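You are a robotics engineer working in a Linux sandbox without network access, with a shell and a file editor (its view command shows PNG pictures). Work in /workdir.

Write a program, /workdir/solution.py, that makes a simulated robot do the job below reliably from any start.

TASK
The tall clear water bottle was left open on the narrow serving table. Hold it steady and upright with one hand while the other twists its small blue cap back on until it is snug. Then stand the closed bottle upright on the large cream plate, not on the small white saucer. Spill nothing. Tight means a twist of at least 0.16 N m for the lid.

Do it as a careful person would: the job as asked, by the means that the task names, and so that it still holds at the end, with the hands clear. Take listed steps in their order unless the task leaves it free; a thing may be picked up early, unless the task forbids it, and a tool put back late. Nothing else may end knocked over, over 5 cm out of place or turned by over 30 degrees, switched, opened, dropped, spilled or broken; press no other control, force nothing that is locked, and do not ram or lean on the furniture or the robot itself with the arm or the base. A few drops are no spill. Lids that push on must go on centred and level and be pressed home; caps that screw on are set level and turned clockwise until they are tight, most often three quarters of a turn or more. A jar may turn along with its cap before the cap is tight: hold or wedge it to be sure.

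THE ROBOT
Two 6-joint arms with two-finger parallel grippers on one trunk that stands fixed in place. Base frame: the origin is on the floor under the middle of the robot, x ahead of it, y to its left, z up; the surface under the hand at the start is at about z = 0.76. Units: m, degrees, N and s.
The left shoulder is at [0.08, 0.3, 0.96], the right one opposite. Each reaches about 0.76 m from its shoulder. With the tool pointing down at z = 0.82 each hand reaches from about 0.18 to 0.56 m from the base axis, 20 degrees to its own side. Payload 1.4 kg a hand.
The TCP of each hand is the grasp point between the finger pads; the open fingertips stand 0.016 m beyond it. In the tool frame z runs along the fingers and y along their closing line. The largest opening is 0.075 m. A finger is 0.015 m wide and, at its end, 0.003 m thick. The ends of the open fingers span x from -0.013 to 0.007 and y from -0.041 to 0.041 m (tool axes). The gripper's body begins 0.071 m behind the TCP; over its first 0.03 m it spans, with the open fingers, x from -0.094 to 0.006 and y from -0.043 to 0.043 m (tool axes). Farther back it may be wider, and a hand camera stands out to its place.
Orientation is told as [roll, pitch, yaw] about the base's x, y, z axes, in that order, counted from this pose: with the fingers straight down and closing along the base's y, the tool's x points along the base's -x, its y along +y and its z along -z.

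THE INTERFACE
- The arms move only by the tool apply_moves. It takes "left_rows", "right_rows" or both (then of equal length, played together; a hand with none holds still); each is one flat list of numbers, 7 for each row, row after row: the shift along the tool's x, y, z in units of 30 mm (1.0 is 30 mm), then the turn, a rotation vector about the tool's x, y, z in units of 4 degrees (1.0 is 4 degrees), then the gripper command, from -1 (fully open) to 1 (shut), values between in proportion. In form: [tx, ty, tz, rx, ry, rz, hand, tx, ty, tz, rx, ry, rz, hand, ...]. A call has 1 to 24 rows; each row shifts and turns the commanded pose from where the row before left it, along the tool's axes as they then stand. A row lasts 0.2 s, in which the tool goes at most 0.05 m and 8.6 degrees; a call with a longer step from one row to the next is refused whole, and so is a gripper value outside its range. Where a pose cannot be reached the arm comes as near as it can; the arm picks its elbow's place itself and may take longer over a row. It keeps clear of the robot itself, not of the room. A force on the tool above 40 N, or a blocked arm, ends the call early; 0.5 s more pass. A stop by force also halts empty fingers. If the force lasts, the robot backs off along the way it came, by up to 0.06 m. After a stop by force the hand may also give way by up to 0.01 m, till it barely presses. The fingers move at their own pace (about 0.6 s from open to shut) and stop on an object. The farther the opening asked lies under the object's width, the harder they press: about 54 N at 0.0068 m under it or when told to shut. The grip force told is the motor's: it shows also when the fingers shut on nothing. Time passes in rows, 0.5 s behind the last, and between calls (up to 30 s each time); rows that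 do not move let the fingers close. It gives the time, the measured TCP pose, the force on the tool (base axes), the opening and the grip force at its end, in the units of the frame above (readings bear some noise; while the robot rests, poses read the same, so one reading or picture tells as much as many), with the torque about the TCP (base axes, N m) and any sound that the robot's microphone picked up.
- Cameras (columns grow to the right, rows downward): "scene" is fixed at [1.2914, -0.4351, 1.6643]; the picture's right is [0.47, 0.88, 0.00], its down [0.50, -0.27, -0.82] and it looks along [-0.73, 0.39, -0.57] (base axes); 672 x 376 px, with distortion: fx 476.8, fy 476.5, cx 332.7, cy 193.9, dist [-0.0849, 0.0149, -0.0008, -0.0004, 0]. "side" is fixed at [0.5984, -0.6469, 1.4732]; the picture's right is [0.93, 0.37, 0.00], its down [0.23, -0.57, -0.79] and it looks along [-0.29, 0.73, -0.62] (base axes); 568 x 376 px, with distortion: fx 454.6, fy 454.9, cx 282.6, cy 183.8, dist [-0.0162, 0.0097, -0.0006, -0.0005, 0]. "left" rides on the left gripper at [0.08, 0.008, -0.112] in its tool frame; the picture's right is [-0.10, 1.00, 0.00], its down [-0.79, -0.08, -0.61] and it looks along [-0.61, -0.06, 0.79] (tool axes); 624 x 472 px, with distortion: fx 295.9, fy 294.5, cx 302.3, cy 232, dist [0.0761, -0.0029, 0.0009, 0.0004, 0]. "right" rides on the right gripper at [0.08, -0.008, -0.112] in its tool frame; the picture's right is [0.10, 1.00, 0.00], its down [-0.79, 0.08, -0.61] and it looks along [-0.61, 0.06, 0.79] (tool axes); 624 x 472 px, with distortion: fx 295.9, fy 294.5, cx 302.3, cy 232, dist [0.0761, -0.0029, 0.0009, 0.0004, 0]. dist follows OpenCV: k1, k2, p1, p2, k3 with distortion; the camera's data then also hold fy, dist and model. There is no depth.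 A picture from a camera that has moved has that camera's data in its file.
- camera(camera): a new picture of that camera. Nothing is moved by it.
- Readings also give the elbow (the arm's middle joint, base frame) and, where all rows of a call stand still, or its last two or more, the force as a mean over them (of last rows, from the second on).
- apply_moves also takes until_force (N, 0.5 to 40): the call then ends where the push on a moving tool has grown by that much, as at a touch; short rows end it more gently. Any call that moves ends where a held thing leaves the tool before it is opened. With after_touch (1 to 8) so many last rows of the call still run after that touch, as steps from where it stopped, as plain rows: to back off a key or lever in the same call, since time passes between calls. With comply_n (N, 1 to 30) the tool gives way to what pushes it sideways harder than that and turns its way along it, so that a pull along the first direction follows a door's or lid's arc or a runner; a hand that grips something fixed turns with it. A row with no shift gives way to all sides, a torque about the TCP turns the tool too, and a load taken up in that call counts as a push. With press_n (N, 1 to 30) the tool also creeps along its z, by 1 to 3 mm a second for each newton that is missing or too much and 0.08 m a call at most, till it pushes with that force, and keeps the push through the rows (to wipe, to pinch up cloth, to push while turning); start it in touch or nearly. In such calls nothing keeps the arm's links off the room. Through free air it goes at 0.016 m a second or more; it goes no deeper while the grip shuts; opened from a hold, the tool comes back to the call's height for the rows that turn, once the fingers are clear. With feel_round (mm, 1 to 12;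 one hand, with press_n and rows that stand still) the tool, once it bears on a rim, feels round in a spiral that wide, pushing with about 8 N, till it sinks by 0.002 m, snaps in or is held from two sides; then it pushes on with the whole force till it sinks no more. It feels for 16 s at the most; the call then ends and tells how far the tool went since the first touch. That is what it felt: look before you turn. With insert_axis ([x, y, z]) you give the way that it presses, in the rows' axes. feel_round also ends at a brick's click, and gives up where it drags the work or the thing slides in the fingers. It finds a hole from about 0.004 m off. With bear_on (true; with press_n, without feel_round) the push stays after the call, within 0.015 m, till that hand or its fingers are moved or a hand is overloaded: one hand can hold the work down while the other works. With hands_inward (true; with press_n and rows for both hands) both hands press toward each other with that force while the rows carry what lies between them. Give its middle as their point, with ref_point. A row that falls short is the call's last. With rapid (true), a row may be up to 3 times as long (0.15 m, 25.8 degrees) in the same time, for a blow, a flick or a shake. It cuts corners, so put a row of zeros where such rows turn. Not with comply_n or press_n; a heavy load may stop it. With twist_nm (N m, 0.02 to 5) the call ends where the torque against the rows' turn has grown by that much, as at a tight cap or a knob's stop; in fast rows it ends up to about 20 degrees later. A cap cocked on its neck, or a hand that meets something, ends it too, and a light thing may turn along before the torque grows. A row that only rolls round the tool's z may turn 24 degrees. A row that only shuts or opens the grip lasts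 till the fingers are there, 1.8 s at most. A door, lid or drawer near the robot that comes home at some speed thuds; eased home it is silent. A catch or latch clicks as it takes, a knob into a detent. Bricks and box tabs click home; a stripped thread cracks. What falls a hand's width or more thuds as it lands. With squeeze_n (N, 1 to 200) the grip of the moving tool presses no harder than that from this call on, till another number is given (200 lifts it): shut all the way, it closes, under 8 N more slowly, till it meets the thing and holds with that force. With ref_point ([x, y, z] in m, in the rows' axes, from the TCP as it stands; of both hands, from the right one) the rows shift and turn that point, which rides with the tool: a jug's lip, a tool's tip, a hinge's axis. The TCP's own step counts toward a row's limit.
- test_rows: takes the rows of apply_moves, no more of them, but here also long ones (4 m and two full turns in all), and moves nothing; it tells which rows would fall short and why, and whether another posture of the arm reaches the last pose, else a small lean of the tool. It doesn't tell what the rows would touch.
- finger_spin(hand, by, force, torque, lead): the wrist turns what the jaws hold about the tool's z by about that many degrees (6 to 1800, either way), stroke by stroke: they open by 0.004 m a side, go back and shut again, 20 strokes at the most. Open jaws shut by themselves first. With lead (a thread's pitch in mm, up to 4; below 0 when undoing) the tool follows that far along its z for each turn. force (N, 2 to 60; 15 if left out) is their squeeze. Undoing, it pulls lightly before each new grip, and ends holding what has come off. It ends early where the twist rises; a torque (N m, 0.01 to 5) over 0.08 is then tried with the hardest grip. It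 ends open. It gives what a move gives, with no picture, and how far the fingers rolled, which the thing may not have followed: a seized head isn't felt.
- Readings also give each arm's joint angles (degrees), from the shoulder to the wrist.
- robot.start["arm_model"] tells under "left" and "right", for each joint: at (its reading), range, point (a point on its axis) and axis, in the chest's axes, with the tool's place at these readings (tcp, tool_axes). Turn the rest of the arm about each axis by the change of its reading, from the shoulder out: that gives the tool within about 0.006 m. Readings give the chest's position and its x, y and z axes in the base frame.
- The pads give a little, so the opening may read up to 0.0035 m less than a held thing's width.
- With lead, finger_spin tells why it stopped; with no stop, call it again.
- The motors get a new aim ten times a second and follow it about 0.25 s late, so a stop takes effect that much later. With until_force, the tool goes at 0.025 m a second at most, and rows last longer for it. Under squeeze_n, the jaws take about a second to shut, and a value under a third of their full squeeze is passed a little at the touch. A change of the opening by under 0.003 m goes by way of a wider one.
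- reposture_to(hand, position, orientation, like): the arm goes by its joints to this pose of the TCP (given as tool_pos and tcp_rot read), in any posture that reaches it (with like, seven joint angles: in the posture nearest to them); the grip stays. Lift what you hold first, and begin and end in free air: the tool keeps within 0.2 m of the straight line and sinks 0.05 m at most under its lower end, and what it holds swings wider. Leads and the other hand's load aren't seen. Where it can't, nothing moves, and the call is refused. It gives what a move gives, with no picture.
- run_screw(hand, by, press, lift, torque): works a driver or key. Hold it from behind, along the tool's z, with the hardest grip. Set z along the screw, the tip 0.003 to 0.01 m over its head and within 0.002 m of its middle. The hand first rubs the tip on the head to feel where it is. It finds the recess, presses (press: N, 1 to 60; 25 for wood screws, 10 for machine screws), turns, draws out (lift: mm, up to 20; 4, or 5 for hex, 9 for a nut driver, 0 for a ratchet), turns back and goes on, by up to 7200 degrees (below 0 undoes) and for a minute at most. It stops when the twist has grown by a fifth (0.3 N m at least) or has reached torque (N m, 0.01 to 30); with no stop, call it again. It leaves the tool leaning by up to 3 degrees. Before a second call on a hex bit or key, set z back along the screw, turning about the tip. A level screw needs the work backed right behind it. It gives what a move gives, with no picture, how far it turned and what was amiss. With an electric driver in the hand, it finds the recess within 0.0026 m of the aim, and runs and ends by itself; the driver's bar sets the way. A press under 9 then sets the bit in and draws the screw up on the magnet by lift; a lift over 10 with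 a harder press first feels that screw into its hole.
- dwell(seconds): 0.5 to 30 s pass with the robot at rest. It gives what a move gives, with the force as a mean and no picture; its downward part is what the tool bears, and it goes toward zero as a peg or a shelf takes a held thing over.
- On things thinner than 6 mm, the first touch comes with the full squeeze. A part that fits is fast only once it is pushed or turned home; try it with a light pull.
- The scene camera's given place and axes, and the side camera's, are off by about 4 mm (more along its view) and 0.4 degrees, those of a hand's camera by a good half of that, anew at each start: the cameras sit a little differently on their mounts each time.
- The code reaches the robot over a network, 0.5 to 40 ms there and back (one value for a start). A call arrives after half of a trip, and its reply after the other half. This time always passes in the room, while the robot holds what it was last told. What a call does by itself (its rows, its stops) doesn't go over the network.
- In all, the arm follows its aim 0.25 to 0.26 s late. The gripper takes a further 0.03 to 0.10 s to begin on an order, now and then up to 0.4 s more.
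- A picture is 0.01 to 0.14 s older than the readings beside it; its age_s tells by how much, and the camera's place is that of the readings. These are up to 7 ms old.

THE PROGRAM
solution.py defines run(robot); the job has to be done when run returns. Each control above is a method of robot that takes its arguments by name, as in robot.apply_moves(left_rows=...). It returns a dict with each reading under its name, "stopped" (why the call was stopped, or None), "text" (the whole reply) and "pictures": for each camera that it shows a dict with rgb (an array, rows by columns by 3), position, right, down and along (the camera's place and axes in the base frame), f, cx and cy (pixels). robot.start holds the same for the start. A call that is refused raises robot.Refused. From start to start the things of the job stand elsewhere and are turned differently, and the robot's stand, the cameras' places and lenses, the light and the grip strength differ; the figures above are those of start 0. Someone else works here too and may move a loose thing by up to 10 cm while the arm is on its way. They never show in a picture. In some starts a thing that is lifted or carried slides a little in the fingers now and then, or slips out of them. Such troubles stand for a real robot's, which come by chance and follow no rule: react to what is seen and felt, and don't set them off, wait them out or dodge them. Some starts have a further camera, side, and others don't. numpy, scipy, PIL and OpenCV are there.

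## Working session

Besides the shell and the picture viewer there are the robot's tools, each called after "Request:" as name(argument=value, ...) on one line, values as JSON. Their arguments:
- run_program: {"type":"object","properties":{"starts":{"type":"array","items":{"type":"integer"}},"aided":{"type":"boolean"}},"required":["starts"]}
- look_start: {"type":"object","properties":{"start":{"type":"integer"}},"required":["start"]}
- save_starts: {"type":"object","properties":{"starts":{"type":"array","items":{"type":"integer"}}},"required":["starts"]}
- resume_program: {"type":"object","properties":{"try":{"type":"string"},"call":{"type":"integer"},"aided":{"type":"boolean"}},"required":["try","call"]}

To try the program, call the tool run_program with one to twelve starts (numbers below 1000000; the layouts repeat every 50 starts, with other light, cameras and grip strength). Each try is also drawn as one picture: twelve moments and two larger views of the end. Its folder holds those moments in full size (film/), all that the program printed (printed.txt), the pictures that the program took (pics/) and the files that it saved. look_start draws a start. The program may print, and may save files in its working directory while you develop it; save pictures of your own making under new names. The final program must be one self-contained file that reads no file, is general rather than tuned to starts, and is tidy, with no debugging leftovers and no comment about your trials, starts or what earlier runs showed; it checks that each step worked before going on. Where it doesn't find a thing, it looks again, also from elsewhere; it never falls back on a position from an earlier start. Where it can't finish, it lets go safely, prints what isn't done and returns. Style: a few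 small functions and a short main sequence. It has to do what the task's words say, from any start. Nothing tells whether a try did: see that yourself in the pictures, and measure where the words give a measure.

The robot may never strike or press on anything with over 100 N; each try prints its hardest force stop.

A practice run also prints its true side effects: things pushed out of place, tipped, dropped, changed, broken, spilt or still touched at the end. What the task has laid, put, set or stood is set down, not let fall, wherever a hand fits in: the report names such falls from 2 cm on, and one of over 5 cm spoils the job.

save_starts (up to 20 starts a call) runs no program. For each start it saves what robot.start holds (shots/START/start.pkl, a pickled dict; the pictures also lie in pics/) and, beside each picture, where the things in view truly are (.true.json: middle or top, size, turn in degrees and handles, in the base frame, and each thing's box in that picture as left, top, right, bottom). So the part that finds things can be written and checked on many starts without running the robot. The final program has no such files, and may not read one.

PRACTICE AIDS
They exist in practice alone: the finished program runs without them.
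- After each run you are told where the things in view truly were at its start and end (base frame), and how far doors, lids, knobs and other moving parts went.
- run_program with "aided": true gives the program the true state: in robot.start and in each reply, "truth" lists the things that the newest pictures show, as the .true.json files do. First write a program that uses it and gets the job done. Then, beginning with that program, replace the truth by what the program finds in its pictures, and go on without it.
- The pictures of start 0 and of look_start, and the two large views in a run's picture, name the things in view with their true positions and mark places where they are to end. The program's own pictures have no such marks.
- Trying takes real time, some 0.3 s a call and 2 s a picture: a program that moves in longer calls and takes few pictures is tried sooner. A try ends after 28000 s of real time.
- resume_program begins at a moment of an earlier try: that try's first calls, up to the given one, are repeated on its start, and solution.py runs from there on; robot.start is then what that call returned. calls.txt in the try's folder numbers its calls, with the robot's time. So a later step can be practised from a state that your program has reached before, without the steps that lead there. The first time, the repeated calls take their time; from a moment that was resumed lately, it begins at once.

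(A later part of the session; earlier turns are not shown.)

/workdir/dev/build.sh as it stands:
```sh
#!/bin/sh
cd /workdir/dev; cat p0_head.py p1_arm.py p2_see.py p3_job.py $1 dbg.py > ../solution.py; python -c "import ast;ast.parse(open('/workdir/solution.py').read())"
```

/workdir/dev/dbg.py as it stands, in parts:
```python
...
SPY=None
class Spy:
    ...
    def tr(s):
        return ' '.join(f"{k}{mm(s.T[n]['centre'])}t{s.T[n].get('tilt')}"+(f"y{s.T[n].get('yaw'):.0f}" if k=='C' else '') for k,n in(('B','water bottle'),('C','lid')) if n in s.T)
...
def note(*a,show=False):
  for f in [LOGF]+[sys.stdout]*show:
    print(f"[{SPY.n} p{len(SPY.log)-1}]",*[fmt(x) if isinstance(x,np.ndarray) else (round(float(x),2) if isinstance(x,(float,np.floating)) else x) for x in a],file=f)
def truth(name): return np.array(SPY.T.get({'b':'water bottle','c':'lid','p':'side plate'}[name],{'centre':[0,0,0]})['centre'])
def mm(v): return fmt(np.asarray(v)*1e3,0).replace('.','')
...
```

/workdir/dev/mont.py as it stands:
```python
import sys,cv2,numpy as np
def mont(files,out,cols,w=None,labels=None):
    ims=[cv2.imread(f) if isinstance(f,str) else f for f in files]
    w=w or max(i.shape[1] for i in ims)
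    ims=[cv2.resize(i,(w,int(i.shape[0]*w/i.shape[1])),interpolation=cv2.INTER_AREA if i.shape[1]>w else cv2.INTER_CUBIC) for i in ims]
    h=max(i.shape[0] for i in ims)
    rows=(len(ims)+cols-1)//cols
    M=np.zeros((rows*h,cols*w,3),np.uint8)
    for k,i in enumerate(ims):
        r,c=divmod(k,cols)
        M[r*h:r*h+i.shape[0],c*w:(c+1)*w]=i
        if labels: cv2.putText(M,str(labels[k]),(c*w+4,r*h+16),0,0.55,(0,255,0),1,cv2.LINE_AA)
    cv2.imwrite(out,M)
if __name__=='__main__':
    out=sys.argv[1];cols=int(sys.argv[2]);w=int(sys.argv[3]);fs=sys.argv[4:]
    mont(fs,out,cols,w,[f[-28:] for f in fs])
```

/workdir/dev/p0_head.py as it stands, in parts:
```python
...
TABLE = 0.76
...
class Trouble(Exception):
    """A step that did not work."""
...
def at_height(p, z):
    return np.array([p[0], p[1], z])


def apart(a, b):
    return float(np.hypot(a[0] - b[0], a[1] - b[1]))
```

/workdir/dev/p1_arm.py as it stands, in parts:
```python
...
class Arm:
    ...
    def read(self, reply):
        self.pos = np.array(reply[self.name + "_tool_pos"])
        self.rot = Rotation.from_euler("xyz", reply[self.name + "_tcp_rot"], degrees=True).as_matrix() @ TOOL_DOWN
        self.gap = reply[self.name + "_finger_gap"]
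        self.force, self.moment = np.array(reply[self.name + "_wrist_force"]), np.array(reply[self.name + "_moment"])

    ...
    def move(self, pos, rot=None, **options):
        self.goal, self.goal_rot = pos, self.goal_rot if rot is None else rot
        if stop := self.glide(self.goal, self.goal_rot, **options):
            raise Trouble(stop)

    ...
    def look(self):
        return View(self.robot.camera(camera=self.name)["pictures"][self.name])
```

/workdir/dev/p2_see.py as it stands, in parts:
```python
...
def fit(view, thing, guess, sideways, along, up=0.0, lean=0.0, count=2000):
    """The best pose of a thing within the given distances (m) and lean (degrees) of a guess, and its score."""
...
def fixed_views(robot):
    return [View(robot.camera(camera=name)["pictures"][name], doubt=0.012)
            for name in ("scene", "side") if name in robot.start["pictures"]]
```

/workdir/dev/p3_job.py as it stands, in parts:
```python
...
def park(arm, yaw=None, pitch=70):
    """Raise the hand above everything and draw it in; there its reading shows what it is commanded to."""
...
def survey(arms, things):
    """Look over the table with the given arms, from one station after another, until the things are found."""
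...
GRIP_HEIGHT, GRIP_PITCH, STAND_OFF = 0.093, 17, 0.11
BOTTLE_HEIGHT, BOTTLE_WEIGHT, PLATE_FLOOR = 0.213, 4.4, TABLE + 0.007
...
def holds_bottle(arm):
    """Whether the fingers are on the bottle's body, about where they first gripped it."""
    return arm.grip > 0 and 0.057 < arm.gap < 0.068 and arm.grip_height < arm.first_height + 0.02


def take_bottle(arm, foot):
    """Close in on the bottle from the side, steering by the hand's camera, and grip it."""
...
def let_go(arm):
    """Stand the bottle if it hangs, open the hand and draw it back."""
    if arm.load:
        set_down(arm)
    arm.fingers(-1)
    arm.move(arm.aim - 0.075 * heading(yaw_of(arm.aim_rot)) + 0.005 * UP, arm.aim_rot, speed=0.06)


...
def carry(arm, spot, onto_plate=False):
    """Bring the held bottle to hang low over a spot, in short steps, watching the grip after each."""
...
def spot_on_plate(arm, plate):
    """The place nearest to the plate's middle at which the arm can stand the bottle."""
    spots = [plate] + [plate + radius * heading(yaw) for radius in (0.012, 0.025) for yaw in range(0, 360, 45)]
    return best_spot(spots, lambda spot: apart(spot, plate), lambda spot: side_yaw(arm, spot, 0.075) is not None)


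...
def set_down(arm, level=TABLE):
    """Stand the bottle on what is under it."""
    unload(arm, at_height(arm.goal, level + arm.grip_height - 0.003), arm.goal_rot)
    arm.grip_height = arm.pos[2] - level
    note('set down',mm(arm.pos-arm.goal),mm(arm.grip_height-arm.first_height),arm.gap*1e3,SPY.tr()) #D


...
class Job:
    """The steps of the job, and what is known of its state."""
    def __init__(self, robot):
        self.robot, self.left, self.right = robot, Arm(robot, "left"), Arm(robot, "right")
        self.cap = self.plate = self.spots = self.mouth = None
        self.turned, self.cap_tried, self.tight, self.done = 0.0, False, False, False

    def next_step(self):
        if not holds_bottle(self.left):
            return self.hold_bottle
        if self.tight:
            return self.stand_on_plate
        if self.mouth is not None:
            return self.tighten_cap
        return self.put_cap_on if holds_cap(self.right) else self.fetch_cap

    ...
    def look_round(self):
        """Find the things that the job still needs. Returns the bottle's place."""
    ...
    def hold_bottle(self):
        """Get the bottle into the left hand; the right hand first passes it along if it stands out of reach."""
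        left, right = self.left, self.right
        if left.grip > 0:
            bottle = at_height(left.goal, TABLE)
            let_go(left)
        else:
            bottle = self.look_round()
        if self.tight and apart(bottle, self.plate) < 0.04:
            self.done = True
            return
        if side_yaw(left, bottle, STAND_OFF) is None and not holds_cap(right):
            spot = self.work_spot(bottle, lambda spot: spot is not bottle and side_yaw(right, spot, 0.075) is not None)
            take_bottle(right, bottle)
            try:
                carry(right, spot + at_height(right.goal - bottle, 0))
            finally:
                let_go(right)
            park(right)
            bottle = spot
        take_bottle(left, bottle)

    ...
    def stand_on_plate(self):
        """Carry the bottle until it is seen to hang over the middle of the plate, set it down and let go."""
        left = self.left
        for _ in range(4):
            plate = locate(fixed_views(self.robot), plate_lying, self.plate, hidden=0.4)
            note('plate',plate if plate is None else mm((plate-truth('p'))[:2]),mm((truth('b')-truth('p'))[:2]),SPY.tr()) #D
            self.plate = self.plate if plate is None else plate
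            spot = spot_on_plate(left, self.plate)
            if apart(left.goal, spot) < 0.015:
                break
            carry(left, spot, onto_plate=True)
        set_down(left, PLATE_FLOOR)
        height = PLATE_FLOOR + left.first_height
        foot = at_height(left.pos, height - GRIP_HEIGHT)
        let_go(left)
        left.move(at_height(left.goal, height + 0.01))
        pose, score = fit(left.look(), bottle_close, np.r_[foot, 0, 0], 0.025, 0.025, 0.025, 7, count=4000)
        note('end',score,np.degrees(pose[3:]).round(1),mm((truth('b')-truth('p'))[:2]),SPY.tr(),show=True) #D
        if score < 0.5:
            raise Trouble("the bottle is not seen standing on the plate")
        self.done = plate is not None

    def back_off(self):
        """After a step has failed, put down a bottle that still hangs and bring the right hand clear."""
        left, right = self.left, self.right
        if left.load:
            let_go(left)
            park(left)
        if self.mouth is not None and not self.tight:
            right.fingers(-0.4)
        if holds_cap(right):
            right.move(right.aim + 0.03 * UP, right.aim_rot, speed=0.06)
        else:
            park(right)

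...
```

Request:
run_program(starts=[13,24,46,7], aided=true)

```text
start 13: the program ran to its end; ended at 951 s after 736 calls; force stops 0; side effects: none; picture: runs/055_start13/film.png
truly, at the start (base frame, m): water bottle middle [0.29, 0.161, 0.866], turned 62.0 degrees; side plate middle [0.041, 0.595, 0.77], turned -178.0 degrees; lid middle [0.52, 0.088, 0.766], turned -45.0 degrees; cloth napkin middle [0.724, 0.369, 0.768]; paper tissue middle [0.498, 0.655, 0.763]
truly, at the end (base frame, m): water bottle middle [0.046, 0.598, 0.873], turned -131.0 degrees; side plate middle [0.041, 0.595, 0.77], turned -178.0 degrees; lid middle [0.046, 0.598, 0.976], turned -107.0 degrees
[135 p32] SEATED after 3 want [1.0,0.0] B[411,154,867]t0 C[411,155,973]t0y-29
[192 p42] stroke True 56.93 [-0.16,0.19,0.28,0.37,0.35,0.63] 30.4 B[408,151,867]t1 C[408,150,970]t1y59
[194 p42] turned 274.58
[197 p42] RESYNC right [-9,3,2]
[243 p65] end 0.83 [0.400,-0.200] [5,3] B[46,598,873]t0 C[46,598,976]t0y-107
[243 p65] FORCED CONFIRM
[273 p76] TEXT let_go ['right hand out of reach, approached as f']
Trouble: the bottle was not gripped
[301 p87] TEXT let_go ['right hand out of reach, approached as f']
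Trouble: the bottle was not gripped
[332 p98] TEXT let_go ['right hand out of reach, approached as f']
Trouble: the bottle was not gripped
[363 p109] TEXT let_go ['right hand out of reach, approached as f']
Trouble: the bottle was not gripped
[394 p120] TEXT let_go ['right hand out of reach, approached as f']
Trouble: the bottle was not gripped
[425 p131] TEXT let_go ['right hand out of reach, approached as f']
Trouble: the bottle was not gripped
[456 p142] TEXT let_go ['right hand out of reach, approached as f']
Trouble: the bottle was not gripped
[487 p153] TEXT let_go ['right hand out of reach, approached as f']
Trouble: the bottle was not gripped
Trouble: not everything was found on the table
[547 p178] TEXT let_go ['right hand out of reach, approached as f']
Trouble: the bottle was not gripped
[578 p189] TEXT let_go ['right hand out of reach, approached as f']
Trouble: the bottle was not gripped
[609 p200] TEXT let_go ['right hand out of reach, approached as f']
Trouble: the bottle was not gripped
[637 p211] TEXT let_go ['right hand out of reach, approached as f']
Trouble: the bottle was not gripped
[667 p222] TEXT let_go ['right hand out of reach, approached as f']
Trouble: the bottle was not gripped
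[698 p233] TEXT let_go ['right hand out of reach, approached as f']
Trouble: the bottle was not gripped
[729 p244] TEXT let_go ['right hand out of reach, approached as f']
Trouble: the bottle was not gripped
[736 p246] time 950.5
Not done: the bottle is not on the plate.

start 24: the program ran to its end; ended at 484 s after 403 calls; force stops 0; side effects: none; picture: runs/055_start24/film.png
truly, at the start (base frame, m): water bottle middle [0.575, 0.04, 0.866], turned 93.0 degrees; side plate middle [0.364, 0.363, 0.77], turned 55.0 degrees; cloth napkin middle [0.724, 0.369, 0.768]; lid middle [0.669, -0.061, 0.766], turned -45.0 degrees; paper tissue middle [0.498, 0.655, 0.763]
truly, at the end (base frame, m): water bottle middle [0.374, 0.369, 0.873], turned -118.0 degrees; side plate middle [0.365, 0.362, 0.77], turned 55.0 degrees; lid middle [0.374, 0.369, 0.976], turned -146.0 degrees
[101 p25] SEATED after 3 want [0.5,0.2] B[496,81,867]t0 C[496,81,973]t0y-25
[224 p45] stroke True 19.59 [-0.19,0.22,0.32,0.34,0.41,0.42] 30.7 B[498,80,868]t3 C[502,77,971]t3y68
[226 p45] turned 271.94
[258 p60] end 0.91 [4.400,-1.300] [6,-2] B[370,361,873]t0 C[370,361,976]t0y155
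[258 p60] FORCED CONFIRM
[303 p73] TEXT bear ['right hand out of reach, approached as f']
[305 p74] TEXT bear ['right hand out of reach, approached as f']
[307 p75] TEXT bear ['right hand out of reach, approached as f']
[309 p76] TEXT bear ['right hand out of reach, approached as f']
[311 p77] TEXT bear ['right hand out of reach, approached as f']
[313 p78] TEXT bear ['right hand out of reach, approached as f']
[321 p81] TEXT let_go ['right hand out of reach, approached as f']
[324 p81] TEXT park ['right hand out of reach, approached as f']
Trouble: the bottle has been moved
[397 p110] end 0.9 [4.200,-0.900] [9,7] B[374,369,873]t0 C[374,369,976]t0y-146
[403 p112] time 483.9
Done.

start 46: the program ran to its end; ended at 1044 s after 694 calls; force stops 0; side effects: none; picture: runs/055_start46/film.png
truly, at the start (base frame, m): water bottle middle [0.467, 0.014, 0.866], turned -110.0 degrees; side plate middle [0.124, 0.58, 0.77], turned -2.0 degrees; lid middle [0.617, 0.062, 0.766], turned -45.0 degrees; cloth napkin middle [0.759, 0.405, 0.768]; paper tissue middle [0.533, 0.69, 0.763]
truly, at the end (base frame, m): water bottle middle [0.111, 0.582, 0.873], turned 50.0 degrees; side plate middle [0.124, 0.58, 0.77], turned -2.0 degrees; lid middle [0.111, 0.582, 0.976], turned -175.0 degrees
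[96 p24] SEATED after 1 want [0.5,0.0] B[416,92,867]t1 C[415,91,973]t1y-31
[171 p37] stroke True 57.6 [-0.09,0.31,0.38,0.40,0.35,0.51] 30.4 B[418,94,867]t1 C[420,94,970]t1y59
[173 p37] turned 272.98
[218 p59] TEXT let_go ['left hand out of reach, approached as fa']
[221 p60] end 0.89 [0.200,-0.300] [-13,2] B[111,582,873]t0 C[111,582,976]t0y-175
[221 p60] FORCED CONFIRM
[226 p60] RESYNC left [-1,3,14]
Trouble: not everything was found on the table
Trouble: not everything was found on the table
Trouble: not everything was found on the table
Trouble: not everything was found on the table
Trouble: not everything was found on the table
Trouble: not everything was found on the table
Trouble: not everything was found on the table
Trouble: not everything was found on the table
Trouble: not everything was found on the table
Trouble: not everything was found on the table
Trouble: not everything was found on the table
Trouble: not everything was found on the table
[590 p236] RESYNC left [-7,3,6]
Trouble: not everything was found on the table
Trouble: not everything was found on the table
Trouble: not everything was found on the table
Trouble: not everything was found on the table
[694 p286] time 1044.0
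Not done: the bottle is not on the plate.

start 7: the program ran to its end; ended at 254 s after 199 calls; force stops 0; side effects: none; picture: runs/055_start7/film.png
truly, at the start (base frame, m): water bottle middle [0.351, -0.138, 0.866], turned -115.0 degrees; side plate middle [0.511, 0.396, 0.77], turned 1.0 degrees; lid middle [0.48, -0.284, 0.766], turned -90.0 degrees; cloth napkin middle [0.823, -0.251, 0.768]
truly, at the end (base frame, m): water bottle middle [0.514, 0.39, 0.873], turned -44.0 degrees; side plate middle [0.511, 0.396, 0.77], turned 1.0 degrees; lid middle [0.514, 0.39, 0.976], turned 99.0 degrees
[89 p21] SEATED after 1 want [0.5,0.0] B[352,-138,867]t0 C[352,-138,973]t0y-61
[129 p28] stroke True 99.2 [-0.13,0.21,0.35,0.31,0.31,0.32,0.34,0.46] 30.6 B[350,-142,868]t4 C[351,-149,971]t4y28
[131 p28] turned 275.1
[174 p48] end 0.86 [-0.400,2.300] [3,-6] B[514,390,873]t0 C[514,390,976]t0y99
[174 p48] FORCED CONFIRM
[189 p54] RESYNC left [-2,3,-4]
[199 p58] time 253.4
Done.
```

```bash
cd /workdir/runs; for s in 13 24 46 7; do echo == $s; grep -n -E "plate|survey|FORCED|hover|first" 055_start$s/notes.txt | tail -n +4 | head -24 | cut -c1-200; done; cat /workdir/dev/t52.py; cat /workdir/dev/lib.py
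```

```text
== 13
17:[62 p19] hover left [5,17,0] B[409,154,866]t0 C[520,88,766]t0y-45
18:[66 p20] first 0.81 [-6,27,6] [0.600,-4.300] B[409,154,866]t0 C[520,88,766]t0y-45
24:[85 p23] cap hover 42
58:[200 p44] plate [-2,2] [367,-444] B[408,151,867]t0 C[409,151,970]t0y59
95:[238 p64] plate [1,1] [5,3] B[46,598,901]t3 C[47,604,1004]t3y-107
98:[243 p65] FORCED CONFIRM
99:[262 p72] survey [449,-1017] [467,-519] [0,1]
100:[267 p75] hover right [0,0,0] B[46,598,873]t0 C[46,598,976]t0y-107
101:[271 p76] first 0.44 [24,21,9] [3.600,2.200] B[46,598,873]t0 C[46,598,976]t0y-107
104:[292 p83] survey [454,-1022] [467,-519] [1,0]
105:[297 p86] hover right [-0,-1,0] B[46,598,873]t0 C[46,598,976]t0y-107
106:[299 p87] first 0.45 [21,23,10] [3.800,2.000] B[46,598,873]t0 C[46,598,976]t0y-107
109:[320 p94] survey [451,-1018] [467,-519] [1,1]
110:[325 p97] hover right [2,-2,0] B[46,598,873]t0 C[46,598,976]t0y-107
111:[330 p98] first 0.45 [21,22,8] [4.100,2.700] B[46,598,873]t0 C[46,598,976]t0y-107
114:[351 p105] survey [454,-1021] [467,-519] [1,0]
115:[356 p108] hover right [-3,3,0] B[46,598,873]t0 C[46,598,976]t0y-107
116:[361 p109] first 0.46 [21,23,8] [3.700,2.500] B[46,598,873]t0 C[46,598,976]t0y-107
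119:[382 p116] survey [453,-1019] [467,-519] [0,0]
120:[387 p119] hover right [-6,4,0] B[46,598,873]t0 C[46,598,976]t0y-107
121:[392 p120] first 0.45 [16,22,7] [8.000,2.700] B[46,598,873]t0 C[46,598,976]t0y-107
124:[413 p127] survey [453,-1020] [467,-519] [-0,1]
125:[418 p130] hover right [5,-4,0] B[46,598,873]t0 C[46,598,976]t0y-107
126:[423 p131] first 0.46 [19,23,8] [3.900,2.800] B[46,598,873]t0 C[46,598,976]t0y-107
== 24
16:[53 p16] cap hover 42
61:[231 p47] plate [7,5] [134,-283] B[498,80,868]t3 C[502,77,971]t3y69
82:[253 p59] plate [8,4] [1,7] B[365,370,898]t5 C[368,379,1001]t5y152
85:[258 p60] FORCED CONFIRM
86:[276 p67] survey [-17,-63] [293,-419] [7,6]
87:[282 p70] hover right [20,26,0] B[370,361,873]t0 C[370,361,976]t0y155
88:[285 p71] first 0.92 [25,45,-19] [0.300,3.100] B[370,361,873]t0 C[370,361,976]t0y155
118:[330 p84] hover left [5,64,0] B[515,137,866]t0 C[515,137,970]t0y133
120:[349 p91] survey [-24,-21] [148,-195] [7,7]
121:[354 p94] hover left [14,26,0] B[515,137,866]t0 C[515,137,970]t0y133
122:[359 p95] first 0.84 [27,24,-8] [-0.500,-1.300] B[515,137,866]t0 C[515,137,970]t0y133
127:[374 p99] plate [7,7] [150,-225] B[515,137,867]t0 C[515,138,970]t0y133
144:[392 p109] plate [7,5] [3,9] B[368,371,898]t2 C[367,375,1001]t2y-147
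== 46
18:[55 p17] cap hover 42
53:[178 p39] plate [1,-10] [294,-486] B[418,94,867]t1 C[420,94,970]t1y60
90:[216 p59] plate [-1,-9] [-14,-1] B[110,579,896]t3 C[109,585,999]t3y-176
94:[221 p60] FORCED CONFIRM
== 7
10:[50 p14] cap hover 78
36:[136 p30] plate [-0,1] [-161,-537] B[350,-141,868]t4 C[351,-149,971]t4y28
67:[168 p47] plate [-0,2] [10,-4] B[521,392,905]t5 C[530,395,1008]t5y99
70:[174 p48] FORCED CONFIRM
72:[195 p56] survey [-7,-20] [-41,-677] [-1,3]
from lib import *
ims=[]
for run,ps in (('054_start275',(0,47,60,75)),('054_start276',None)):
    L=log(run)
    if ps is None: ps=[i for i,(w,c,r) in enumerate(L) if w=='stand_on_plate' and c=='scene'][-2:]
    for p in ps:
        w,c,r=L[p]
        if c!='scene': p=[i for i,(w,c,r) in enumerate(L) if c=='scene'][0]; w,c,r=L[p]
        v=View(r['pictures'][c],.012); t=np.array(r['T']['side plate']['centre'])
        S=sightings(v,plate_lying); print(run,p,c,[(fmt((f-t)*1e3,0),round(s,2)) for f,s in S])
        pose,score=fit(v,plate_lying,np.r_[S[0][0],0,0],.001,.001)
        ims.append(draw(v,[(curves(v,plate_lying,pose),(0,0,255))],around(v,t,70,50),S=3,gamma=1,rad=1))
cv2.imwrite('o.png',np.vstack([np.hstack(ims[:3]),np.hstack(ims[3:6])]))
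import os
os.environ['OMP_NUM_THREADS']=os.environ['OPENBLAS_NUM_THREADS']='1'
import sys,pickle,glob,time; sys.path.insert(0,'/workdir/dev')
for f in ('p0_head','p1_arm','p2_see'): exec(compile(open(f'/workdir/dev/{f}.py').read(),f,'exec'))
from mont import mont
import geo
def fmt(v,n=3): return np.array2string(np.asarray(v,float),precision=n,suppress_small=True,floatmode='fixed',separator=',',max_line_width=200).replace(' ','')
class Rec(View):
    def match(s,c,*a,**k):
        s.curves.append(c); return View.match(s,c,*a,**k)
def curves(view,thing,pose):
    r=Rec(view.lens); r.curves=[]; thing(r,pose[None],1); return r.curves
def draw(view,items,box=None,S=2,gamma=.65,rad=1.5):
    im=cv2.resize(view.lens['rgb'][:,:,::-1].copy(),None,fx=S,fy=S,interpolation=cv2.INTER_CUBIC)
    im=(255*(im/255)**gamma).astype(np.uint8)
    for cs,col in items:
      for c in cs:
        for z in c.ravel():
            if abs(z)<5000: cv2.circle(im,(int(((z.real+.5)*S-.5)*16),int(((z.imag+.5)*S-.5)*16)),int(rad*16),col,-1,cv2.LINE_AA,4)
    if box is not None:
        P=300*S;im=cv2.copyMakeBorder(im,P,P,P,P,0);b=[int(np.clip(x,-290,900))*S+P for x in box];im=im[b[1]:b[3],b[0]:b[2]]
    return im
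def around(view,p,w,h=None):
    z=view.lathe(np.r_[p[:3],0,0][None],0,0,[0])[0,0];h=h or w;return (z.real-w,z.imag-h,z.real+w,z.imag+h)
def log(run): return pickle.load(open(glob.glob(f'/workdir/runs/{run}')[0]+'/log.pkl','rb'))
def runs(pat): return sorted((r.split('/')[-1] for r in glob.glob(f'/workdir/runs/{pat}')),key=lambda r:(r[:3],int(r.split('start')[1])))
NAME={'b':'water bottle','c':'lid','p':'side plate'}
```

```bash
cd /workdir/dev
python - <<'E'
s=open('p3_job.py').read()
s=s.replace('''        self.cap = self.plate = self.spots = self.mouth = None
''','''        self.cap = self.plate = self.spots = self.mouth = self.stood = None
''')
s=s.replace('''    def next_step(self):
        if not holds_bottle(self.left):
''','''    def next_step(self):
        if self.stood is not None:
            return self.check_plate
        if not holds_bottle(self.left):
''')
s=s.replace('''            bottle = at_height(left.goal, TABLE)
            let_go(left)
        else:
            bottle = self.look_round()
        if self.tight and apart(bottle, self.plate) < 0.04:
            self.done = True
            return
''','''            bottle = at_height(left.goal, TABLE)
            if self.tight and apart(bottle, self.plate) < 0.04:
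                return self.release()
            let_go(left)
        else:
            bottle = self.look_round()
''')
old=s[s.index('''        """Carry the bottle until it is seen to hang over'''):s.index("    def back_off(self):")]
new='''        """Carry the bottle until it is seen to hang over the middle of the plate, and set it down."""
        left = self.left
        for _ in range(4):
            plate = locate(fixed_views(self.robot), plate_lying, self.plate, hidden=0.4)
            note('plate',plate if plate is None else mm((plate-truth('p'))[:2]),mm((truth('b')-truth('p'))[:2]),SPY.tr()) #D
            self.plate = self.plate if plate is None else plate
            spot = spot_on_plate(left, self.plate)
            if apart(left.goal, spot) < 0.015:
                break
            carry(left, spot, onto_plate=True)
        set_down(left, PLATE_FLOOR)
        self.release()

    def release(self):
        """Let go of the bottle on the plate and see that it stays standing."""
        left = self.left
        height = PLATE_FLOOR + left.first_height
        foot = at_height(left.pos, height - GRIP_HEIGHT)
        let_go(left)
        left.move(at_height(left.goal, height + 0.01))
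        pose, score = fit(left.look(), bottle_close, np.r_[foot, 0, 0], 0.025, 0.025, 0.025, 7, count=4000)
        note('end',score,np.degrees(pose[3:]).round(1),mm((truth('b')-truth('p'))[:2]),SPY.tr(),show=True) #D
        if score < 0.5:
            raise Trouble("the bottle is not seen standing on the plate")
        self.stood = at_height(pose, TABLE)

    def check_plate(self):
        """With the hands clear, see that the plate is still under the bottle; if it is not, take the bottle again."""
        park(self.left)
        plate = locate(fixed_views(self.robot), plate_lying, self.plate, hidden=0.4)
        self.plate = survey([self.left], [plate_lying])[0] if plate is None else plate
        bottle, self.stood = self.stood, None
        note('check',plate is None,mm((self.plate-truth('p'))[:2]),mm((bottle-truth('b'))[:2]),mm((bottle-self.plate)[:2]),show=True) #D
        self.done = apart(bottle, self.plate) < 0.06
        if not self.done:
            take_bottle(self.left, bottle)

'''
s=s.replace(old,new)
open('p3_job.py','w').write(s)
E
cat > x_confirm.py <<'E'

real_check=Job.check_plate
real_locate=locate
BLIND=[0]
def locate(views,thing,near=None,hidden=0.0):
    if BLIND[0] and hidden:
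        BLIND[0]=0; return None
    return real_locate(views,thing,near,hidden)
def check_plate(self):
    n=self.n=getattr(self,'n',0)+1
    bottle=self.stood
    BLIND[0]=n==1
    real_check(self)
    if n==1:
        self.done=False; note('FORCED RETAKE',show=True)
        take_bottle(self.left,bottle)
Job.check_plate=check_plate
E
./build.sh x_confirm.py
```

```text
(no output)
```

Request:
run_program(starts=[13,24,46,7,63,96], aided=true)

```text
start 13: the program ran to its end; ended at 977 s after 705 calls; force stops 0; side effects: none; picture: runs/056_start13/film.png
truly, at the start (base frame, m): water bottle middle [0.29, 0.161, 0.866], turned 62.0 degrees; side plate middle [0.041, 0.595, 0.77], turned -178.0 degrees; lid middle [0.52, 0.088, 0.766], turned -45.0 degrees; cloth napkin middle [0.724, 0.369, 0.768]; paper tissue middle [0.498, 0.655, 0.763]
truly, at the end (base frame, m): water bottle middle [0.04, 0.595, 0.873], turned -130.0 degrees; side plate middle [0.041, 0.595, 0.77], turned -178.0 degrees; lid middle [0.04, 0.595, 0.976], turned -106.0 degrees
Trouble: the cap is not seen on the mouth
Trouble: the cap is not seen on the mouth
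[175 p41] SEATED after 4 want [0.2,0.0] B[415,158,867]t0 C[415,158,973]t0y-30
[251 p55] stroke True 23.78 [-0.19,0.27,0.32,0.31,0.36,0.61] 30.4 B[415,157,867]t1 C[415,154,970]t1y59
[253 p55] turned 276.13
[301 p78] end 0.83 [0.100,-0.100] [-1,0] B[40,595,873]t0 C[40,595,976]t0y-106
[316 p85] check True [-1,2] [-1,-5] [-1,-7]
[316 p85] FORCED RETAKE
Trouble: the bottle is out of reach
[343 p96] TEXT let_go ['right hand out of reach, approached as f']
Trouble: the bottle was not gripped
Trouble: not everything was found on the table
Trouble: not everything was found on the table
Trouble: not everything was found on the table
[461 p149] TEXT let_go ['right hand out of reach, approached as f']
Trouble: the bottle was not gripped
[491 p160] TEXT let_go ['right hand out of reach, approached as f']
Trouble: the bottle was not gripped
Trouble: not everything was found on the table
[548 p185] TEXT let_go ['right hand out of reach, approached as f']
Trouble: the bottle was not gripped
Trouble: not everything was found on the table
Trouble: not everything was found on the table
[637 p224] TEXT let_go ['right hand out of reach, approached as f']
Trouble: the bottle was not gripped
[668 p235] TEXT let_go ['right hand out of reach, approached as f']
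Trouble: the bottle was not gripped
[688 p243] RESYNC left [-3,1,10]
Trouble: not everything was found on the table
[705 p251] time 976.7
Not done: the bottle is not on the plate.

start 24: the program ran to its end; ended at 468 s after 389 calls; force stops 0; side effects: none; picture: runs/056_start24/film.png
truly, at the start (base frame, m): water bottle middle [0.575, 0.04, 0.866], turned 93.0 degrees; side plate middle [0.364, 0.363, 0.77], turned 55.0 degrees; cloth napkin middle [0.724, 0.369, 0.768]; lid middle [0.669, -0.061, 0.766], turned -45.0 degrees; paper tissue middle [0.498, 0.655, 0.763]
truly, at the end (base frame, m): water bottle middle [0.375, 0.366, 0.873], turned -122.0 degrees; side plate middle [0.365, 0.362, 0.77], turned 55.0 degrees; lid middle [0.375, 0.366, 0.976], turned -148.0 degrees
[106 p25] SEATED after 2 want [-0.2,0.0] B[507,71,867]t0 C[507,71,973]t0y-26
[189 p40] stroke True 15.35 [-0.18,0.24,0.34,0.42] 31.0 B[510,70,868]t4 C[515,67,971]t4y69
[191 p40] turned 267.1
[223 p55] end 0.91 [4.200,-1.400] [8,-4] B[372,359,873]t0 C[372,359,976]t0y154
[237 p62] check True [7,5] [-10,-1] [-9,-11]
[237 p62] FORCED RETAKE
Trouble: the bottle is out of reach
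[284 p75] TEXT bear ['right hand out of reach, approached as f']
[286 p76] TEXT bear ['right hand out of reach, approached as f']
[288 p77] TEXT bear ['right hand out of reach, approached as f']
[290 p78] TEXT bear ['right hand out of reach, approached as f']
[292 p79] TEXT bear ['right hand out of reach, approached as f']
[294 p80] TEXT bear ['right hand out of reach, approached as f']
[302 p83] TEXT let_go ['right hand out of reach, approached as f']
[305 p83] TEXT park ['right hand out of reach, approached as f']
Trouble: the bottle has been moved
[380 p113] end 0.89 [4.100,-1.600] [10,4] B[375,366,873]t0 C[375,366,976]t0y-148
[385 p115] check False [7,6] [-9,-1] [-6,-3]
[389 p117] time 467.6
Done.

start 46: the program ran to its end; ended at 1039 s after 688 calls; force stops 0; side effects: none; picture: runs/056_start46/film.png
truly, at the start (base frame, m): water bottle middle [0.467, 0.014, 0.866], turned -110.0 degrees; side plate middle [0.124, 0.58, 0.77], turned -2.0 degrees; lid middle [0.617, 0.062, 0.766], turned -45.0 degrees; cloth napkin middle [0.759, 0.405, 0.768]; paper tissue middle [0.533, 0.69, 0.763]
truly, at the end (base frame, m): water bottle middle [0.132, 0.584, 0.873], turned 46.0 degrees; side plate middle [0.124, 0.58, 0.77], turned -2.0 degrees; lid middle [0.132, 0.584, 0.976], turned -179.0 degrees
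[92 p24] SEATED after 1 want [0.5,0.0] B[418,90,867]t1 C[417,89,973]t1y-31
[184 p39] stroke True 58.26 [-0.16,0.21,0.36,0.34,0.38,0.35,0.32,0.38,0.43] 30.2 B[420,92,867]t1 C[421,93,970]t1y59
[186 p39] turned 273.03
[232 p61] end 0.88 [-0.100,-0.600] [8,4] B[132,584,873]t0 C[132,584,976]t0y-179
[247 p68] check True [1,-10] [4,-7] [11,7]
[247 p68] FORCED RETAKE
Trouble: the bottle is out of reach
Trouble: not everything was found on the table
Trouble: not everything was found on the table
Trouble: not everything was found on the table
Trouble: not everything was found on the table
Trouble: not everything was found on the table
Trouble: not everything was found on the table
Trouble: not everything was found on the table
[468 p174] RESYNC left [-3,0,9]
Trouble: not everything was found on the table
Trouble: not everything was found on the table
Trouble: not everything was found on the table
Trouble: not everything was found on the table
Trouble: not everything was found on the table
Trouble: not everything was found on the table
Trouble: not everything was found on the table
Trouble: not everything was found on the table
[688 p280] time 1038.8
Not done: the bottle is not on the plate.

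start 7: the program ran to its end; ended at 265 s after 231 calls; force stops 0; side effects: none; picture: runs/056_start7/film.png
truly, at the start (base frame, m): water bottle middle [0.351, -0.138, 0.866], turned -115.0 degrees; side plate middle [0.511, 0.396, 0.77], turned 1.0 degrees; lid middle [0.48, -0.284, 0.766], turned -90.0 degrees; cloth napkin middle [0.823, -0.251, 0.768]
truly, at the end (base frame, m): water bottle middle [0.516, 0.391, 0.873], turned -45.0 degrees; side plate middle [0.511, 0.396, 0.77], turned 1.0 degrees; lid middle [0.516, 0.391, 0.976], turned 99.0 degrees
[96 p22] SEATED after 1 want [0.5,0.0] B[352,-139,867]t0 C[352,-139,973]t0y-61
[126 p27] stroke True 96.71 [-0.18,0.16,0.32,0.36,0.26,0.37,0.57] 30.2 B[350,-142,868]t3 C[350,-147,971]t3y28
[128 p27] turned 272.6
[171 p47] end 0.85 [-1.500,2.100] [5,-5] B[516,391,873]t0 C[516,391,976]t0y99
[183 p53] RESYNC left [-4,-1,-5]
[186 p54] check True [-1,3] [-5,-3] [1,-11]
[186 p54] FORCED RETAKE
[222 p63] end 0.83 [-0.200,2.700] [5,-5] B[516,391,873]t0 C[516,391,976]t0y99
[227 p65] check False [-2,2] [-9,-8] [-2,-16]
[231 p67] time 264.8
Done.

start 63: the program ran to its end; ended at 532 s after 473 calls; force stops 0; side effects: none; picture: runs/056_start63/film.png
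truly, at the start (base frame, m): water bottle middle [0.29, 0.161, 0.866], turned 62.0 degrees; side plate middle [0.041, 0.595, 0.77], turned -178.0 degrees; lid middle [0.52, 0.088, 0.766], turned -45.0 degrees; cloth napkin middle [0.724, 0.369, 0.768]; paper tissue middle [0.498, 0.655, 0.763]
truly, at the end (base frame, m): water bottle middle [0.399, 0.144, 0.866], turned 13.0 degrees; side plate middle [0.041, 0.595, 0.77], turned -178.0 degrees; lid middle [0.517, 0.088, 0.766], turned -44.0 degrees
Trouble: the cap is not seen on the mouth
Trouble: the cap is not seen on the mouth
Trouble: the cap is not seen on the mouth
Trouble: the cap is not seen on the mouth
Trouble: the cap is not seen on the mouth
Trouble: the cap is not seen on the mouth
Trouble: the cap is not seen on the mouth
Trouble: the cap was lowered and met nothing
Trouble: the cap is not seen on the mouth
Trouble: the cap is not seen on the mouth
Trouble: the cap is not seen on the mouth
Trouble: the cap is not seen on the mouth
Trouble: the cap is not seen on the mouth
Trouble: the cap is not seen on the mouth
Trouble: the cap is not seen on the mouth
Trouble: the cap is not seen on the mouth
[473 p91] time 532.2
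Not done: the bottle is not on the plate and its cap is not tight.

start 96: the program ran to its end; ended at 1110 s after 749 calls; force stops 0; side effects: none; picture: runs/056_start96/film.png
truly, at the start (base frame, m): water bottle middle [0.467, 0.014, 0.866], turned -110.0 degrees; side plate middle [0.124, 0.58, 0.77], turned -2.0 degrees; lid middle [0.617, 0.062, 0.766], turned -45.0 degrees; cloth napkin middle [0.759, 0.405, 0.768]; paper tissue middle [0.533, 0.69, 0.763]
truly, at the end (base frame, m): water bottle middle [0.128, 0.57, 0.873], turned 47.0 degrees; side plate middle [0.124, 0.58, 0.77], turned -2.0 degrees; lid middle [0.128, 0.57, 0.976], turned -176.0 degrees
[45 p12] SLID 64 42.4 B[461,18,868]t6 C[617,62,766]t0y-45
Trouble: the bottle slipped in the hand
[73 p19] watch 0.48 2.6 0.0 true 1.9
[185 p44] SEATED after 15 want [0.8,-0.2] B[406,92,867]t0 C[406,93,973]t0y-30
[208 p48] TEXT swing ['right hand out of reach, approached as f']
[210 p49] TEXT regrip ['right hand out of reach, approached as f']
[272 p60] stroke True 48.15 [-0.24,0.20,0.32,0.40,0.37,0.37,0.65] 30.1 B[405,92,867]t0 C[405,93,970]t1y60
[274 p60] turned 269.75
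[289 p67] watch 0.42 -3.6 -1.2 true -0.7
[291 p68] watch 0.46 -4.3 -1.2 true -1.5
[293 p69] watch 0.48 -4.1 -1.2 true -1.6
[309 p77] watch 0.71 9.2 -1.2 true 10.0
[322 p83] end 0.87 [0.200,-0.800] [4,-10] B[128,570,873]t0 C[128,570,976]t0y-176
[337 p90] check True [-0,-2] [-2,4] [2,-4]
[337 p90] FORCED RETAKE
Trouble: the bottle is out of reach
Trouble: not everything was found on the table
Trouble: not everything was found on the table
Trouble: not everything was found on the table
[442 p140] RESYNC left [4,2,8]
Trouble: not everything was found on the table
Trouble: not everything was found on the table
Trouble: not everything was found on the table
Trouble: not everything was found on the table
Trouble: not everything was found on the table
Trouble: not everything was found on the table
Trouble: not everything was found on the table
Trouble: not everything was found on the table
Trouble: not everything was found on the table
Trouble: not everything was found on the table
Trouble: not everything was found on the table
[749 p288] time 1109.6
Not done: the bottle is not on the plate.
```

```bash
cd /workdir/runs; grep -n -E "rest|in hand|neck_open|TROUBLE|cap " 056_start63/notes.txt | head -70 | cut -c1-200; echo; grep -n -E "rest|in hand|neck_open|TROUBLE|cap " 056_start13/notes.txt | head -50 | cut -c1-200; ls -d *start63; cat /workdir/dev/show.py
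```

```text
23:[84 p23] cap 0.96 [-0,-6,2] [1.100,4.700] 54 B[410,146,867]t0 C[520,88,766]t0y-45
24:[84 p23] cap hover 42
25:[86 p24] cap 0.94 [6,3,-6] [1.200,4.300] 41 B[410,146,867]t0 C[520,88,766]t0y-45
26:[91 p25] cap 0.87 [3,4,-1] [0.800,3.500] 41 B[410,146,867]t0 C[520,88,766]t0y-45
27:[96 p26] cap 0.85 [-1,2,-0] [1.000,3.200] 42 B[410,146,867]t0 C[520,88,766]t0y-45
28:[101 p26] cap low [-0,2,2] B[410,146,867]t0 C[520,88,766]t0y-45
29:[102 p26] cap grip 30.7 B[410,146,867]t0 C[522,87,767]t0y-45
30:[109 p27] in hand 0.41 [-0.5,-0.0,3.6] B[410,146,867]t0 C[395,154,1024]t1y-31
31:[109 p27] neck_open 0.54 [15.6,-9.9,-2.2]
32:[111 p28] in hand 0.41 [-0.9,-1.0,3.4] B[410,146,867]t0 C[410,145,1009]t1y-31
33:[111 p28] neck_open 0.54 [1.0,-1.3,-1.4]
34:[114 p29] in hand 0.44 [-0.3,-0.1,3.4] B[410,146,867]t0 C[412,144,994]t1y-31
35:[114 p29] neck_open 0.52 [-0.1,1.3,0.2]
36:[119 p30] rest 0.39 off [2.4,-0.7] true [4.8,-1.4] moved [-1.8,-2.8,0.2] B[410,146,867]t0 C[414,149,980]t1y-31
37:[119 p30] TROUBLE the cap is not seen on the mouth B[410,146,867]t0 C[414,149,980]t1y-31
38:[126 p31] in hand 0.41 [-1.0,-1.3,3.7] B[411,146,867]t0 C[396,153,1023]t2y-31
39:[126 p31] neck_open 0.54 [16.0,-10.3,-1.3]
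40:[131 p32] in hand 0.42 [-0.4,-0.5,3.5] B[411,146,867]t0 C[411,146,1010]t1y-31
41:[131 p32] neck_open 0.55 [0.8,-0.2,-2.0]
42:[136 p33] in hand 0.44 [-0.2,0.1,2.9] B[411,146,867]t0 C[412,145,991]t2y-31
43:[136 p33] neck_open 0.5 [0.3,1.2,0.2]
44:[144 p34] rest 0.38 off [1.5,-1.0] true [4.2,-0.6] moved [-1.3,-2.0,0.3] B[411,146,867]t0 C[414,149,980]t1y-31
45:[144 p34] TROUBLE the cap is not seen on the mouth B[411,146,867]t0 C[414,149,980]t1y-31
46:[151 p35] in hand 0.42 [-0.9,-0.9,3.5] B[411,146,867]t0 C[396,154,1021]t2y-31
47:[151 p35] neck_open 0.55 [16.0,-9.2,-2.6]
48:[156 p36] in hand 0.43 [-0.4,-0.4,3.3] B[411,146,867]t0 C[411,146,1005]t2y-31
49:[156 p36] neck_open 0.54 [0.6,-0.1,-0.7]
50:[161 p37] in hand 0.43 [-0.6,-0.4,3.1] B[411,146,867]t0 C[412,146,995]t1y-31
51:[161 p37] neck_open 0.49 [0.3,0.4,0.2]
52:[168 p38] rest 0.37 off [-1.5,-0.4] true [1.4,-0.2] moved [-1.5,-1.9,0.3] B[411,146,866]t0 C[412,147,979]t1y-31
53:[168 p38] TROUBLE the cap is not seen on the mouth B[411,146,866]t0 C[412,147,979]t1y-31
54:[175 p39] in hand 0.42 [-0.8,-0.4,3.4] B[411,146,866]t0 C[395,154,1023]t2y-31
55:[175 p39] neck_open 0.54 [15.9,-9.8,-1.8]
56:[179 p40] in hand 0.41 [-0.2,-0.3,3.3] B[411,146,866]t0 C[411,145,1009]t1y-30
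57:[179 p40] neck_open 0.53 [1.0,-0.2,-1.9]
58:[183 p41] in hand 0.42 [-0.3,0.1,3.1] B[411,146,867]t0 C[412,145,993]t1y-31
59:[183 p41] neck_open 0.48 [-0.5,1.7,0.2]
60:[188 p42] rest 0.39 off [1.3,-0.3] true [4.2,-0.6] moved [-1.8,-2.8,0.2] B[411,146,866]t0 C[414,149,980]t1y-31
61:[188 p42] TROUBLE the cap is not seen on the mouth B[411,146,866]t0 C[414,149,980]t1y-31
62:[195 p43] in hand 0.42 [-1.1,-0.7,4.0] B[411,146,866]t0 C[395,153,1020]t2y-31
63:[195 p43] neck_open 0.56 [16.1,-9.5,-1.4]
64:[198 p44] in hand 0.42 [-0.5,-0.3,3.1] B[411,146,866]t0 C[411,146,1008]t1y-31
65:[198 p44] neck_open 0.53 [0.5,-1.1,-2.0]
66:[201 p45] in hand 0.44 [-0.1,-0.2,2.3] B[411,146,866]t0 C[412,145,993]t2y-31
67:[201 p45] neck_open 0.5 [0.7,1.1,-0.5]
68:[207 p46] rest 0.36 off [5.8,-1.1] true [7.0,-0.9] moved [-0.8,-1.4,1.0] B[411,146,867]t0 C[416,151,980]t1y-31
69:[207 p46] TROUBLE the cap is not seen on the mouth B[411,146,867]t0 C[416,151,980]t1y-31
70:[214 p47] in hand 0.43 [-1.3,-1.2,3.8] B[411,146,866]t0 C[396,154,1021]t2y-31
71:[214 p47] neck_open 0.55 [15.7,-9.6,-2.0]
72:[219 p48] in hand 0.42 [-0.4,-0.4,3.8] B[411,146,866]t0 C[412,146,1010]t1y-30
73:[219 p48] neck_open 0.54 [1.4,-0.7,-0.9]
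74:[224 p49] in hand 0.42 [-0.6,-0.7,3.3] B[411,146,866]t0 C[412,146,991]t1y-31
75:[224 p49] neck_open 0.47 [-0.6,0.6,0.3]
76:[233 p50] rest 0.29 off [-11.0,6.3] true [0.0,0.0] moved [-2.5,-3.3,-8.2] B[411,146,867]t0 C[411,146,973]t0y-31
77:[233 p50] TROUBLE the cap is not seen on the mouth B[411,146,867]t0 C[411,146,973]t0y-31
78:[240 p51] in hand 0.42 [-1.2,-1.2,2.9] B[407,140,867]t0 C[396,154,1022]t2y-31
79:[240 p51] neck_open 0.53 [12.9,-15.1,-1.8]
80:[244 p52] in hand 0.45 [0.5,0.2,3.2] B[407,140,867]t0 C[409,141,1009]t2y-31
81:[244 p52] neck_open 0.56 [0.9,-0.3,-0.4]
82:[249 p53] in hand 0.48 [-0.6,-0.5,2.9] B[407,141,867]t0 C[407,138,988]t1y-31
83:[249 p53] neck_open 0.47 [-0.2,1.2,-0.7]
84:[257 p54] rest 0.4 off [3.1,0.9] true [3.6,0.2] moved [-0.2,-0.3,-0.4] B[407,141,867]t0 C[409,144,981]t3y-31
85:[257 p54] TROUBLE the cap is not seen on the mouth B[407,141,867]t0 C[409,144,981]t3y-31
86:[263 p55] in hand 0.44 [-1.9,-1.9,3.2] B[407,141,867]t0 C[396,153,1023]t2y-31
87:[263 p55] neck_open 0.56 [12.0,-15.4,-1.6]
88:[267 p56] in hand 0.43 [-0.4,0.0,2.5] B[407,141,867]t0 C[408,142,1008]t2y-31
89:[267 p56] neck_open 0.52 [1.5,-0.3,-0.8]
90:[272 p57] in hand 0.46 [0.0,0.1,2.3] B[407,141,867]t0 C[409,139,993]t2y-31
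91:[272 p57] neck_open 0.47 [0.9,1.9,-1.1]
92:[280 p57] TROUBLE the cap was lowered and met nothing B[407,141,867]t0 C[408,141,973]t0y-30

23:[81 p23] cap 0.96 [7,-0,-0] [2.300,4.800] 54 B[414,159,867]t0 C[520,88,766]t0y-45
24:[81 p23] cap hover 42
25:[83 p24] cap 0.94 [6,3,-5] [1.100,4.600] 42 B[414,159,867]t0 C[520,88,766]t0y-45
26:[88 p25] cap 0.88 [2,2,0] [1.300,3.600] 41 B[414,159,866]t0 C[520,88,766]t0y-45
27:[92 p26] cap 0.87 [1,2,-1] [0.800,4.000] 42 B[414,159,866]t0 C[520,88,766]t0y-45
28:[97 p26] cap low [1,2,2] B[414,159,866]t0 C[520,88,766]t0y-45
29:[98 p26] cap grip 30.8 B[414,159,866]t0 C[522,86,767]t0y-44
30:[105 p27] in hand 0.57 [-3.7,-4.1,4.0] B[414,159,866]t0 C[394,165,1024]t1y-30
31:[105 p27] neck_open 0.62 [19.6,-8.7,-2.3]
32:[108 p28] in hand 0.55 [-2.9,-3.5,4.2] B[414,159,866]t0 C[418,160,1008]t1y-30
33:[108 p28] neck_open 0.62 [0.4,-1.2,-1.1]
34:[112 p29] in hand 0.55 [-2.2,-2.6,3.5] B[414,159,866]t0 C[417,158,991]t2y-30
35:[112 p29] neck_open 0.58 [-1.1,2.5,1.5]
36:[116 p30] rest 0.33 off [8.8,2.4] true [3.8,1.6] moved [0.1,-0.1,-6.8] B[414,158,866]t0 C[415,162,989]t0y-30
37:[116 p30] TROUBLE the cap is not seen on the mouth B[414,158,866]t0 C[415,162,989]t0y-30
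38:[122 p31] in hand 0.59 [-4.1,-4.3,4.1] B[414,158,866]t0 C[395,165,1022]t1y-30
39:[122 p31] neck_open 0.63 [20.4,-7.7,-2.6]
40:[125 p32] in hand 0.58 [-2.8,-3.2,3.9] B[414,158,866]t0 C[417,160,1007]t2y-30
41:[125 p32] neck_open 0.65 [-0.0,-0.0,0.2]
42:[130 p33] in hand 0.55 [-1.6,-2.7,3.6] B[415,158,866]t0 C[419,158,994]t1y-30
43:[130 p33] neck_open 0.58 [-0.9,-0.2,0.5]
44:[134 p34] rest 0.3 off [-6.3,-9.4] true [1.8,2.6] moved [-1.0,-0.7,-0.2] B[415,158,866]t0 C[414,161,990]t0y-30
45:[134 p34] TROUBLE the cap is not seen on the mouth B[415,158,866]t0 C[414,161,990]t0y-30
46:[140 p35] in hand 0.57 [-2.8,-3.3,3.8] B[415,158,866]t0 C[395,164,1021]t2y-30
47:[140 p35] neck_open 0.62 [19.1,-8.5,-1.2]
48:[145 p36] in hand 0.54 [-2.9,-3.5,4.2] B[415,158,866]t0 C[416,160,1007]t1y-30
49:[145 p36] neck_open 0.61 [0.6,-0.3,-1.9]
50:[150 p37] in hand 0.59 [-2.9,-3.3,4.2] B[415,158,866]t0 C[416,158,988]t2y-30
51:[150 p37] neck_open 0.55 [0.0,1.9,2.5]
52:[158 p38] rest 0.48 off [6.0,0.0] true [7.8,-0.4] moved [-0.3,-0.3,-0.6] B[415,158,866]t0 C[420,164,980]t1y-30
53:[161 p39] rest 0.46 off [2.4,1.1] true [-0.6,0.8] moved [1.6,2.1,-0.5] B[415,158,866]t0 C[414,158,981]t0y-30
54:[166 p40] rest 0.49 off [-3.7,-1.1] true [-0.8,-0.6] moved [-1.5,-2.3,0.5] B[415,158,866]t0 C[415,157,979]t0y-30
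55:[170 p41] rest 0.45 off [2.2,0.7] true [5.0,-0.0] moved [-0.9,-0.8,0.1] B[415,158,866]t0 C[418,162,980]t1y-30
121:[316 p85] TROUBLE the bottle is out of reach B[40,595,873]t0 C[40,595,976]t0y-106
126:[343 p96] TROUBLE the bottle was not gripped B[40,595,873]t0 C[40,595,976]t0y-106
127:[374 p110] TROUBLE not everything was found on the table B[40,595,873]t0 C[40,595,976]t0y-106
128:[403 p124] TROUBLE not everything was found on the table B[40,595,873]t0 C[40,595,976]t0y-106
129:[432 p138] TROUBLE not everything was found on the table B[40,595,873]t0 C[40,595,976]t0y-106
134:[461 p149] TROUBLE the bottle was not gripped B[40,595,873]t0 C[40,595,976]t0y-106
139:[491 p160] TROUBLE the bottle was not gripped B[40,595,873]t0 C[40,595,976]t0y-106
140:[522 p174] TROUBLE not everything was found on the table B[40,595,873]t0 C[40,595,976]t0y-106
145:[548 p185] TROUBLE the bottle was not gripped B[40,595,873]t0 C[40,595,976]t0y-106
146:[579 p199] TROUBLE not everything was found on the table B[40,595,873]t0 C[40,595,976]t0y-106
147:[608 p213] TROUBLE not everything was found on the table B[40,595,873]t0 C[40,595,976]t0y-106
152:[637 p224] TROUBLE the bottle was not gripped B[40,595,873]t0 C[40,595,976]t0y-106
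157:[668 p235] TROUBLE the bottle was not gripped B[40,595,873]t0 C[40,595,976]t0y-106
159:[700 p249] TROUBLE not everything was found on the table B[40,595,873]t0 C[40,595,976]t0y-106
010_start63
056_start63
import sys,pickle; sys.path.insert(0,'/workdir/dev')
from mont import mont
run=sys.argv[1]; cols=int(sys.argv[2]); w=int(sys.argv[3]); sel=sys.argv[4:]
L=pickle.load(open(f'{run}/log.pkl','rb'))
idx=[i for i in range(len(L)) if not sel or str(i) in sel or L[i][0] in sel]
print([(i,L[i][0],L[i][1]) for i in range(len(L))])
mont([L[i][2]['pictures'][L[i][1]]['rgb'][:,:,::-1].copy() for i in idx],'/workdir/dev/o.png',cols,w,[f'{i} {L[i][0]} {L[i][1]}' for i in idx])
```

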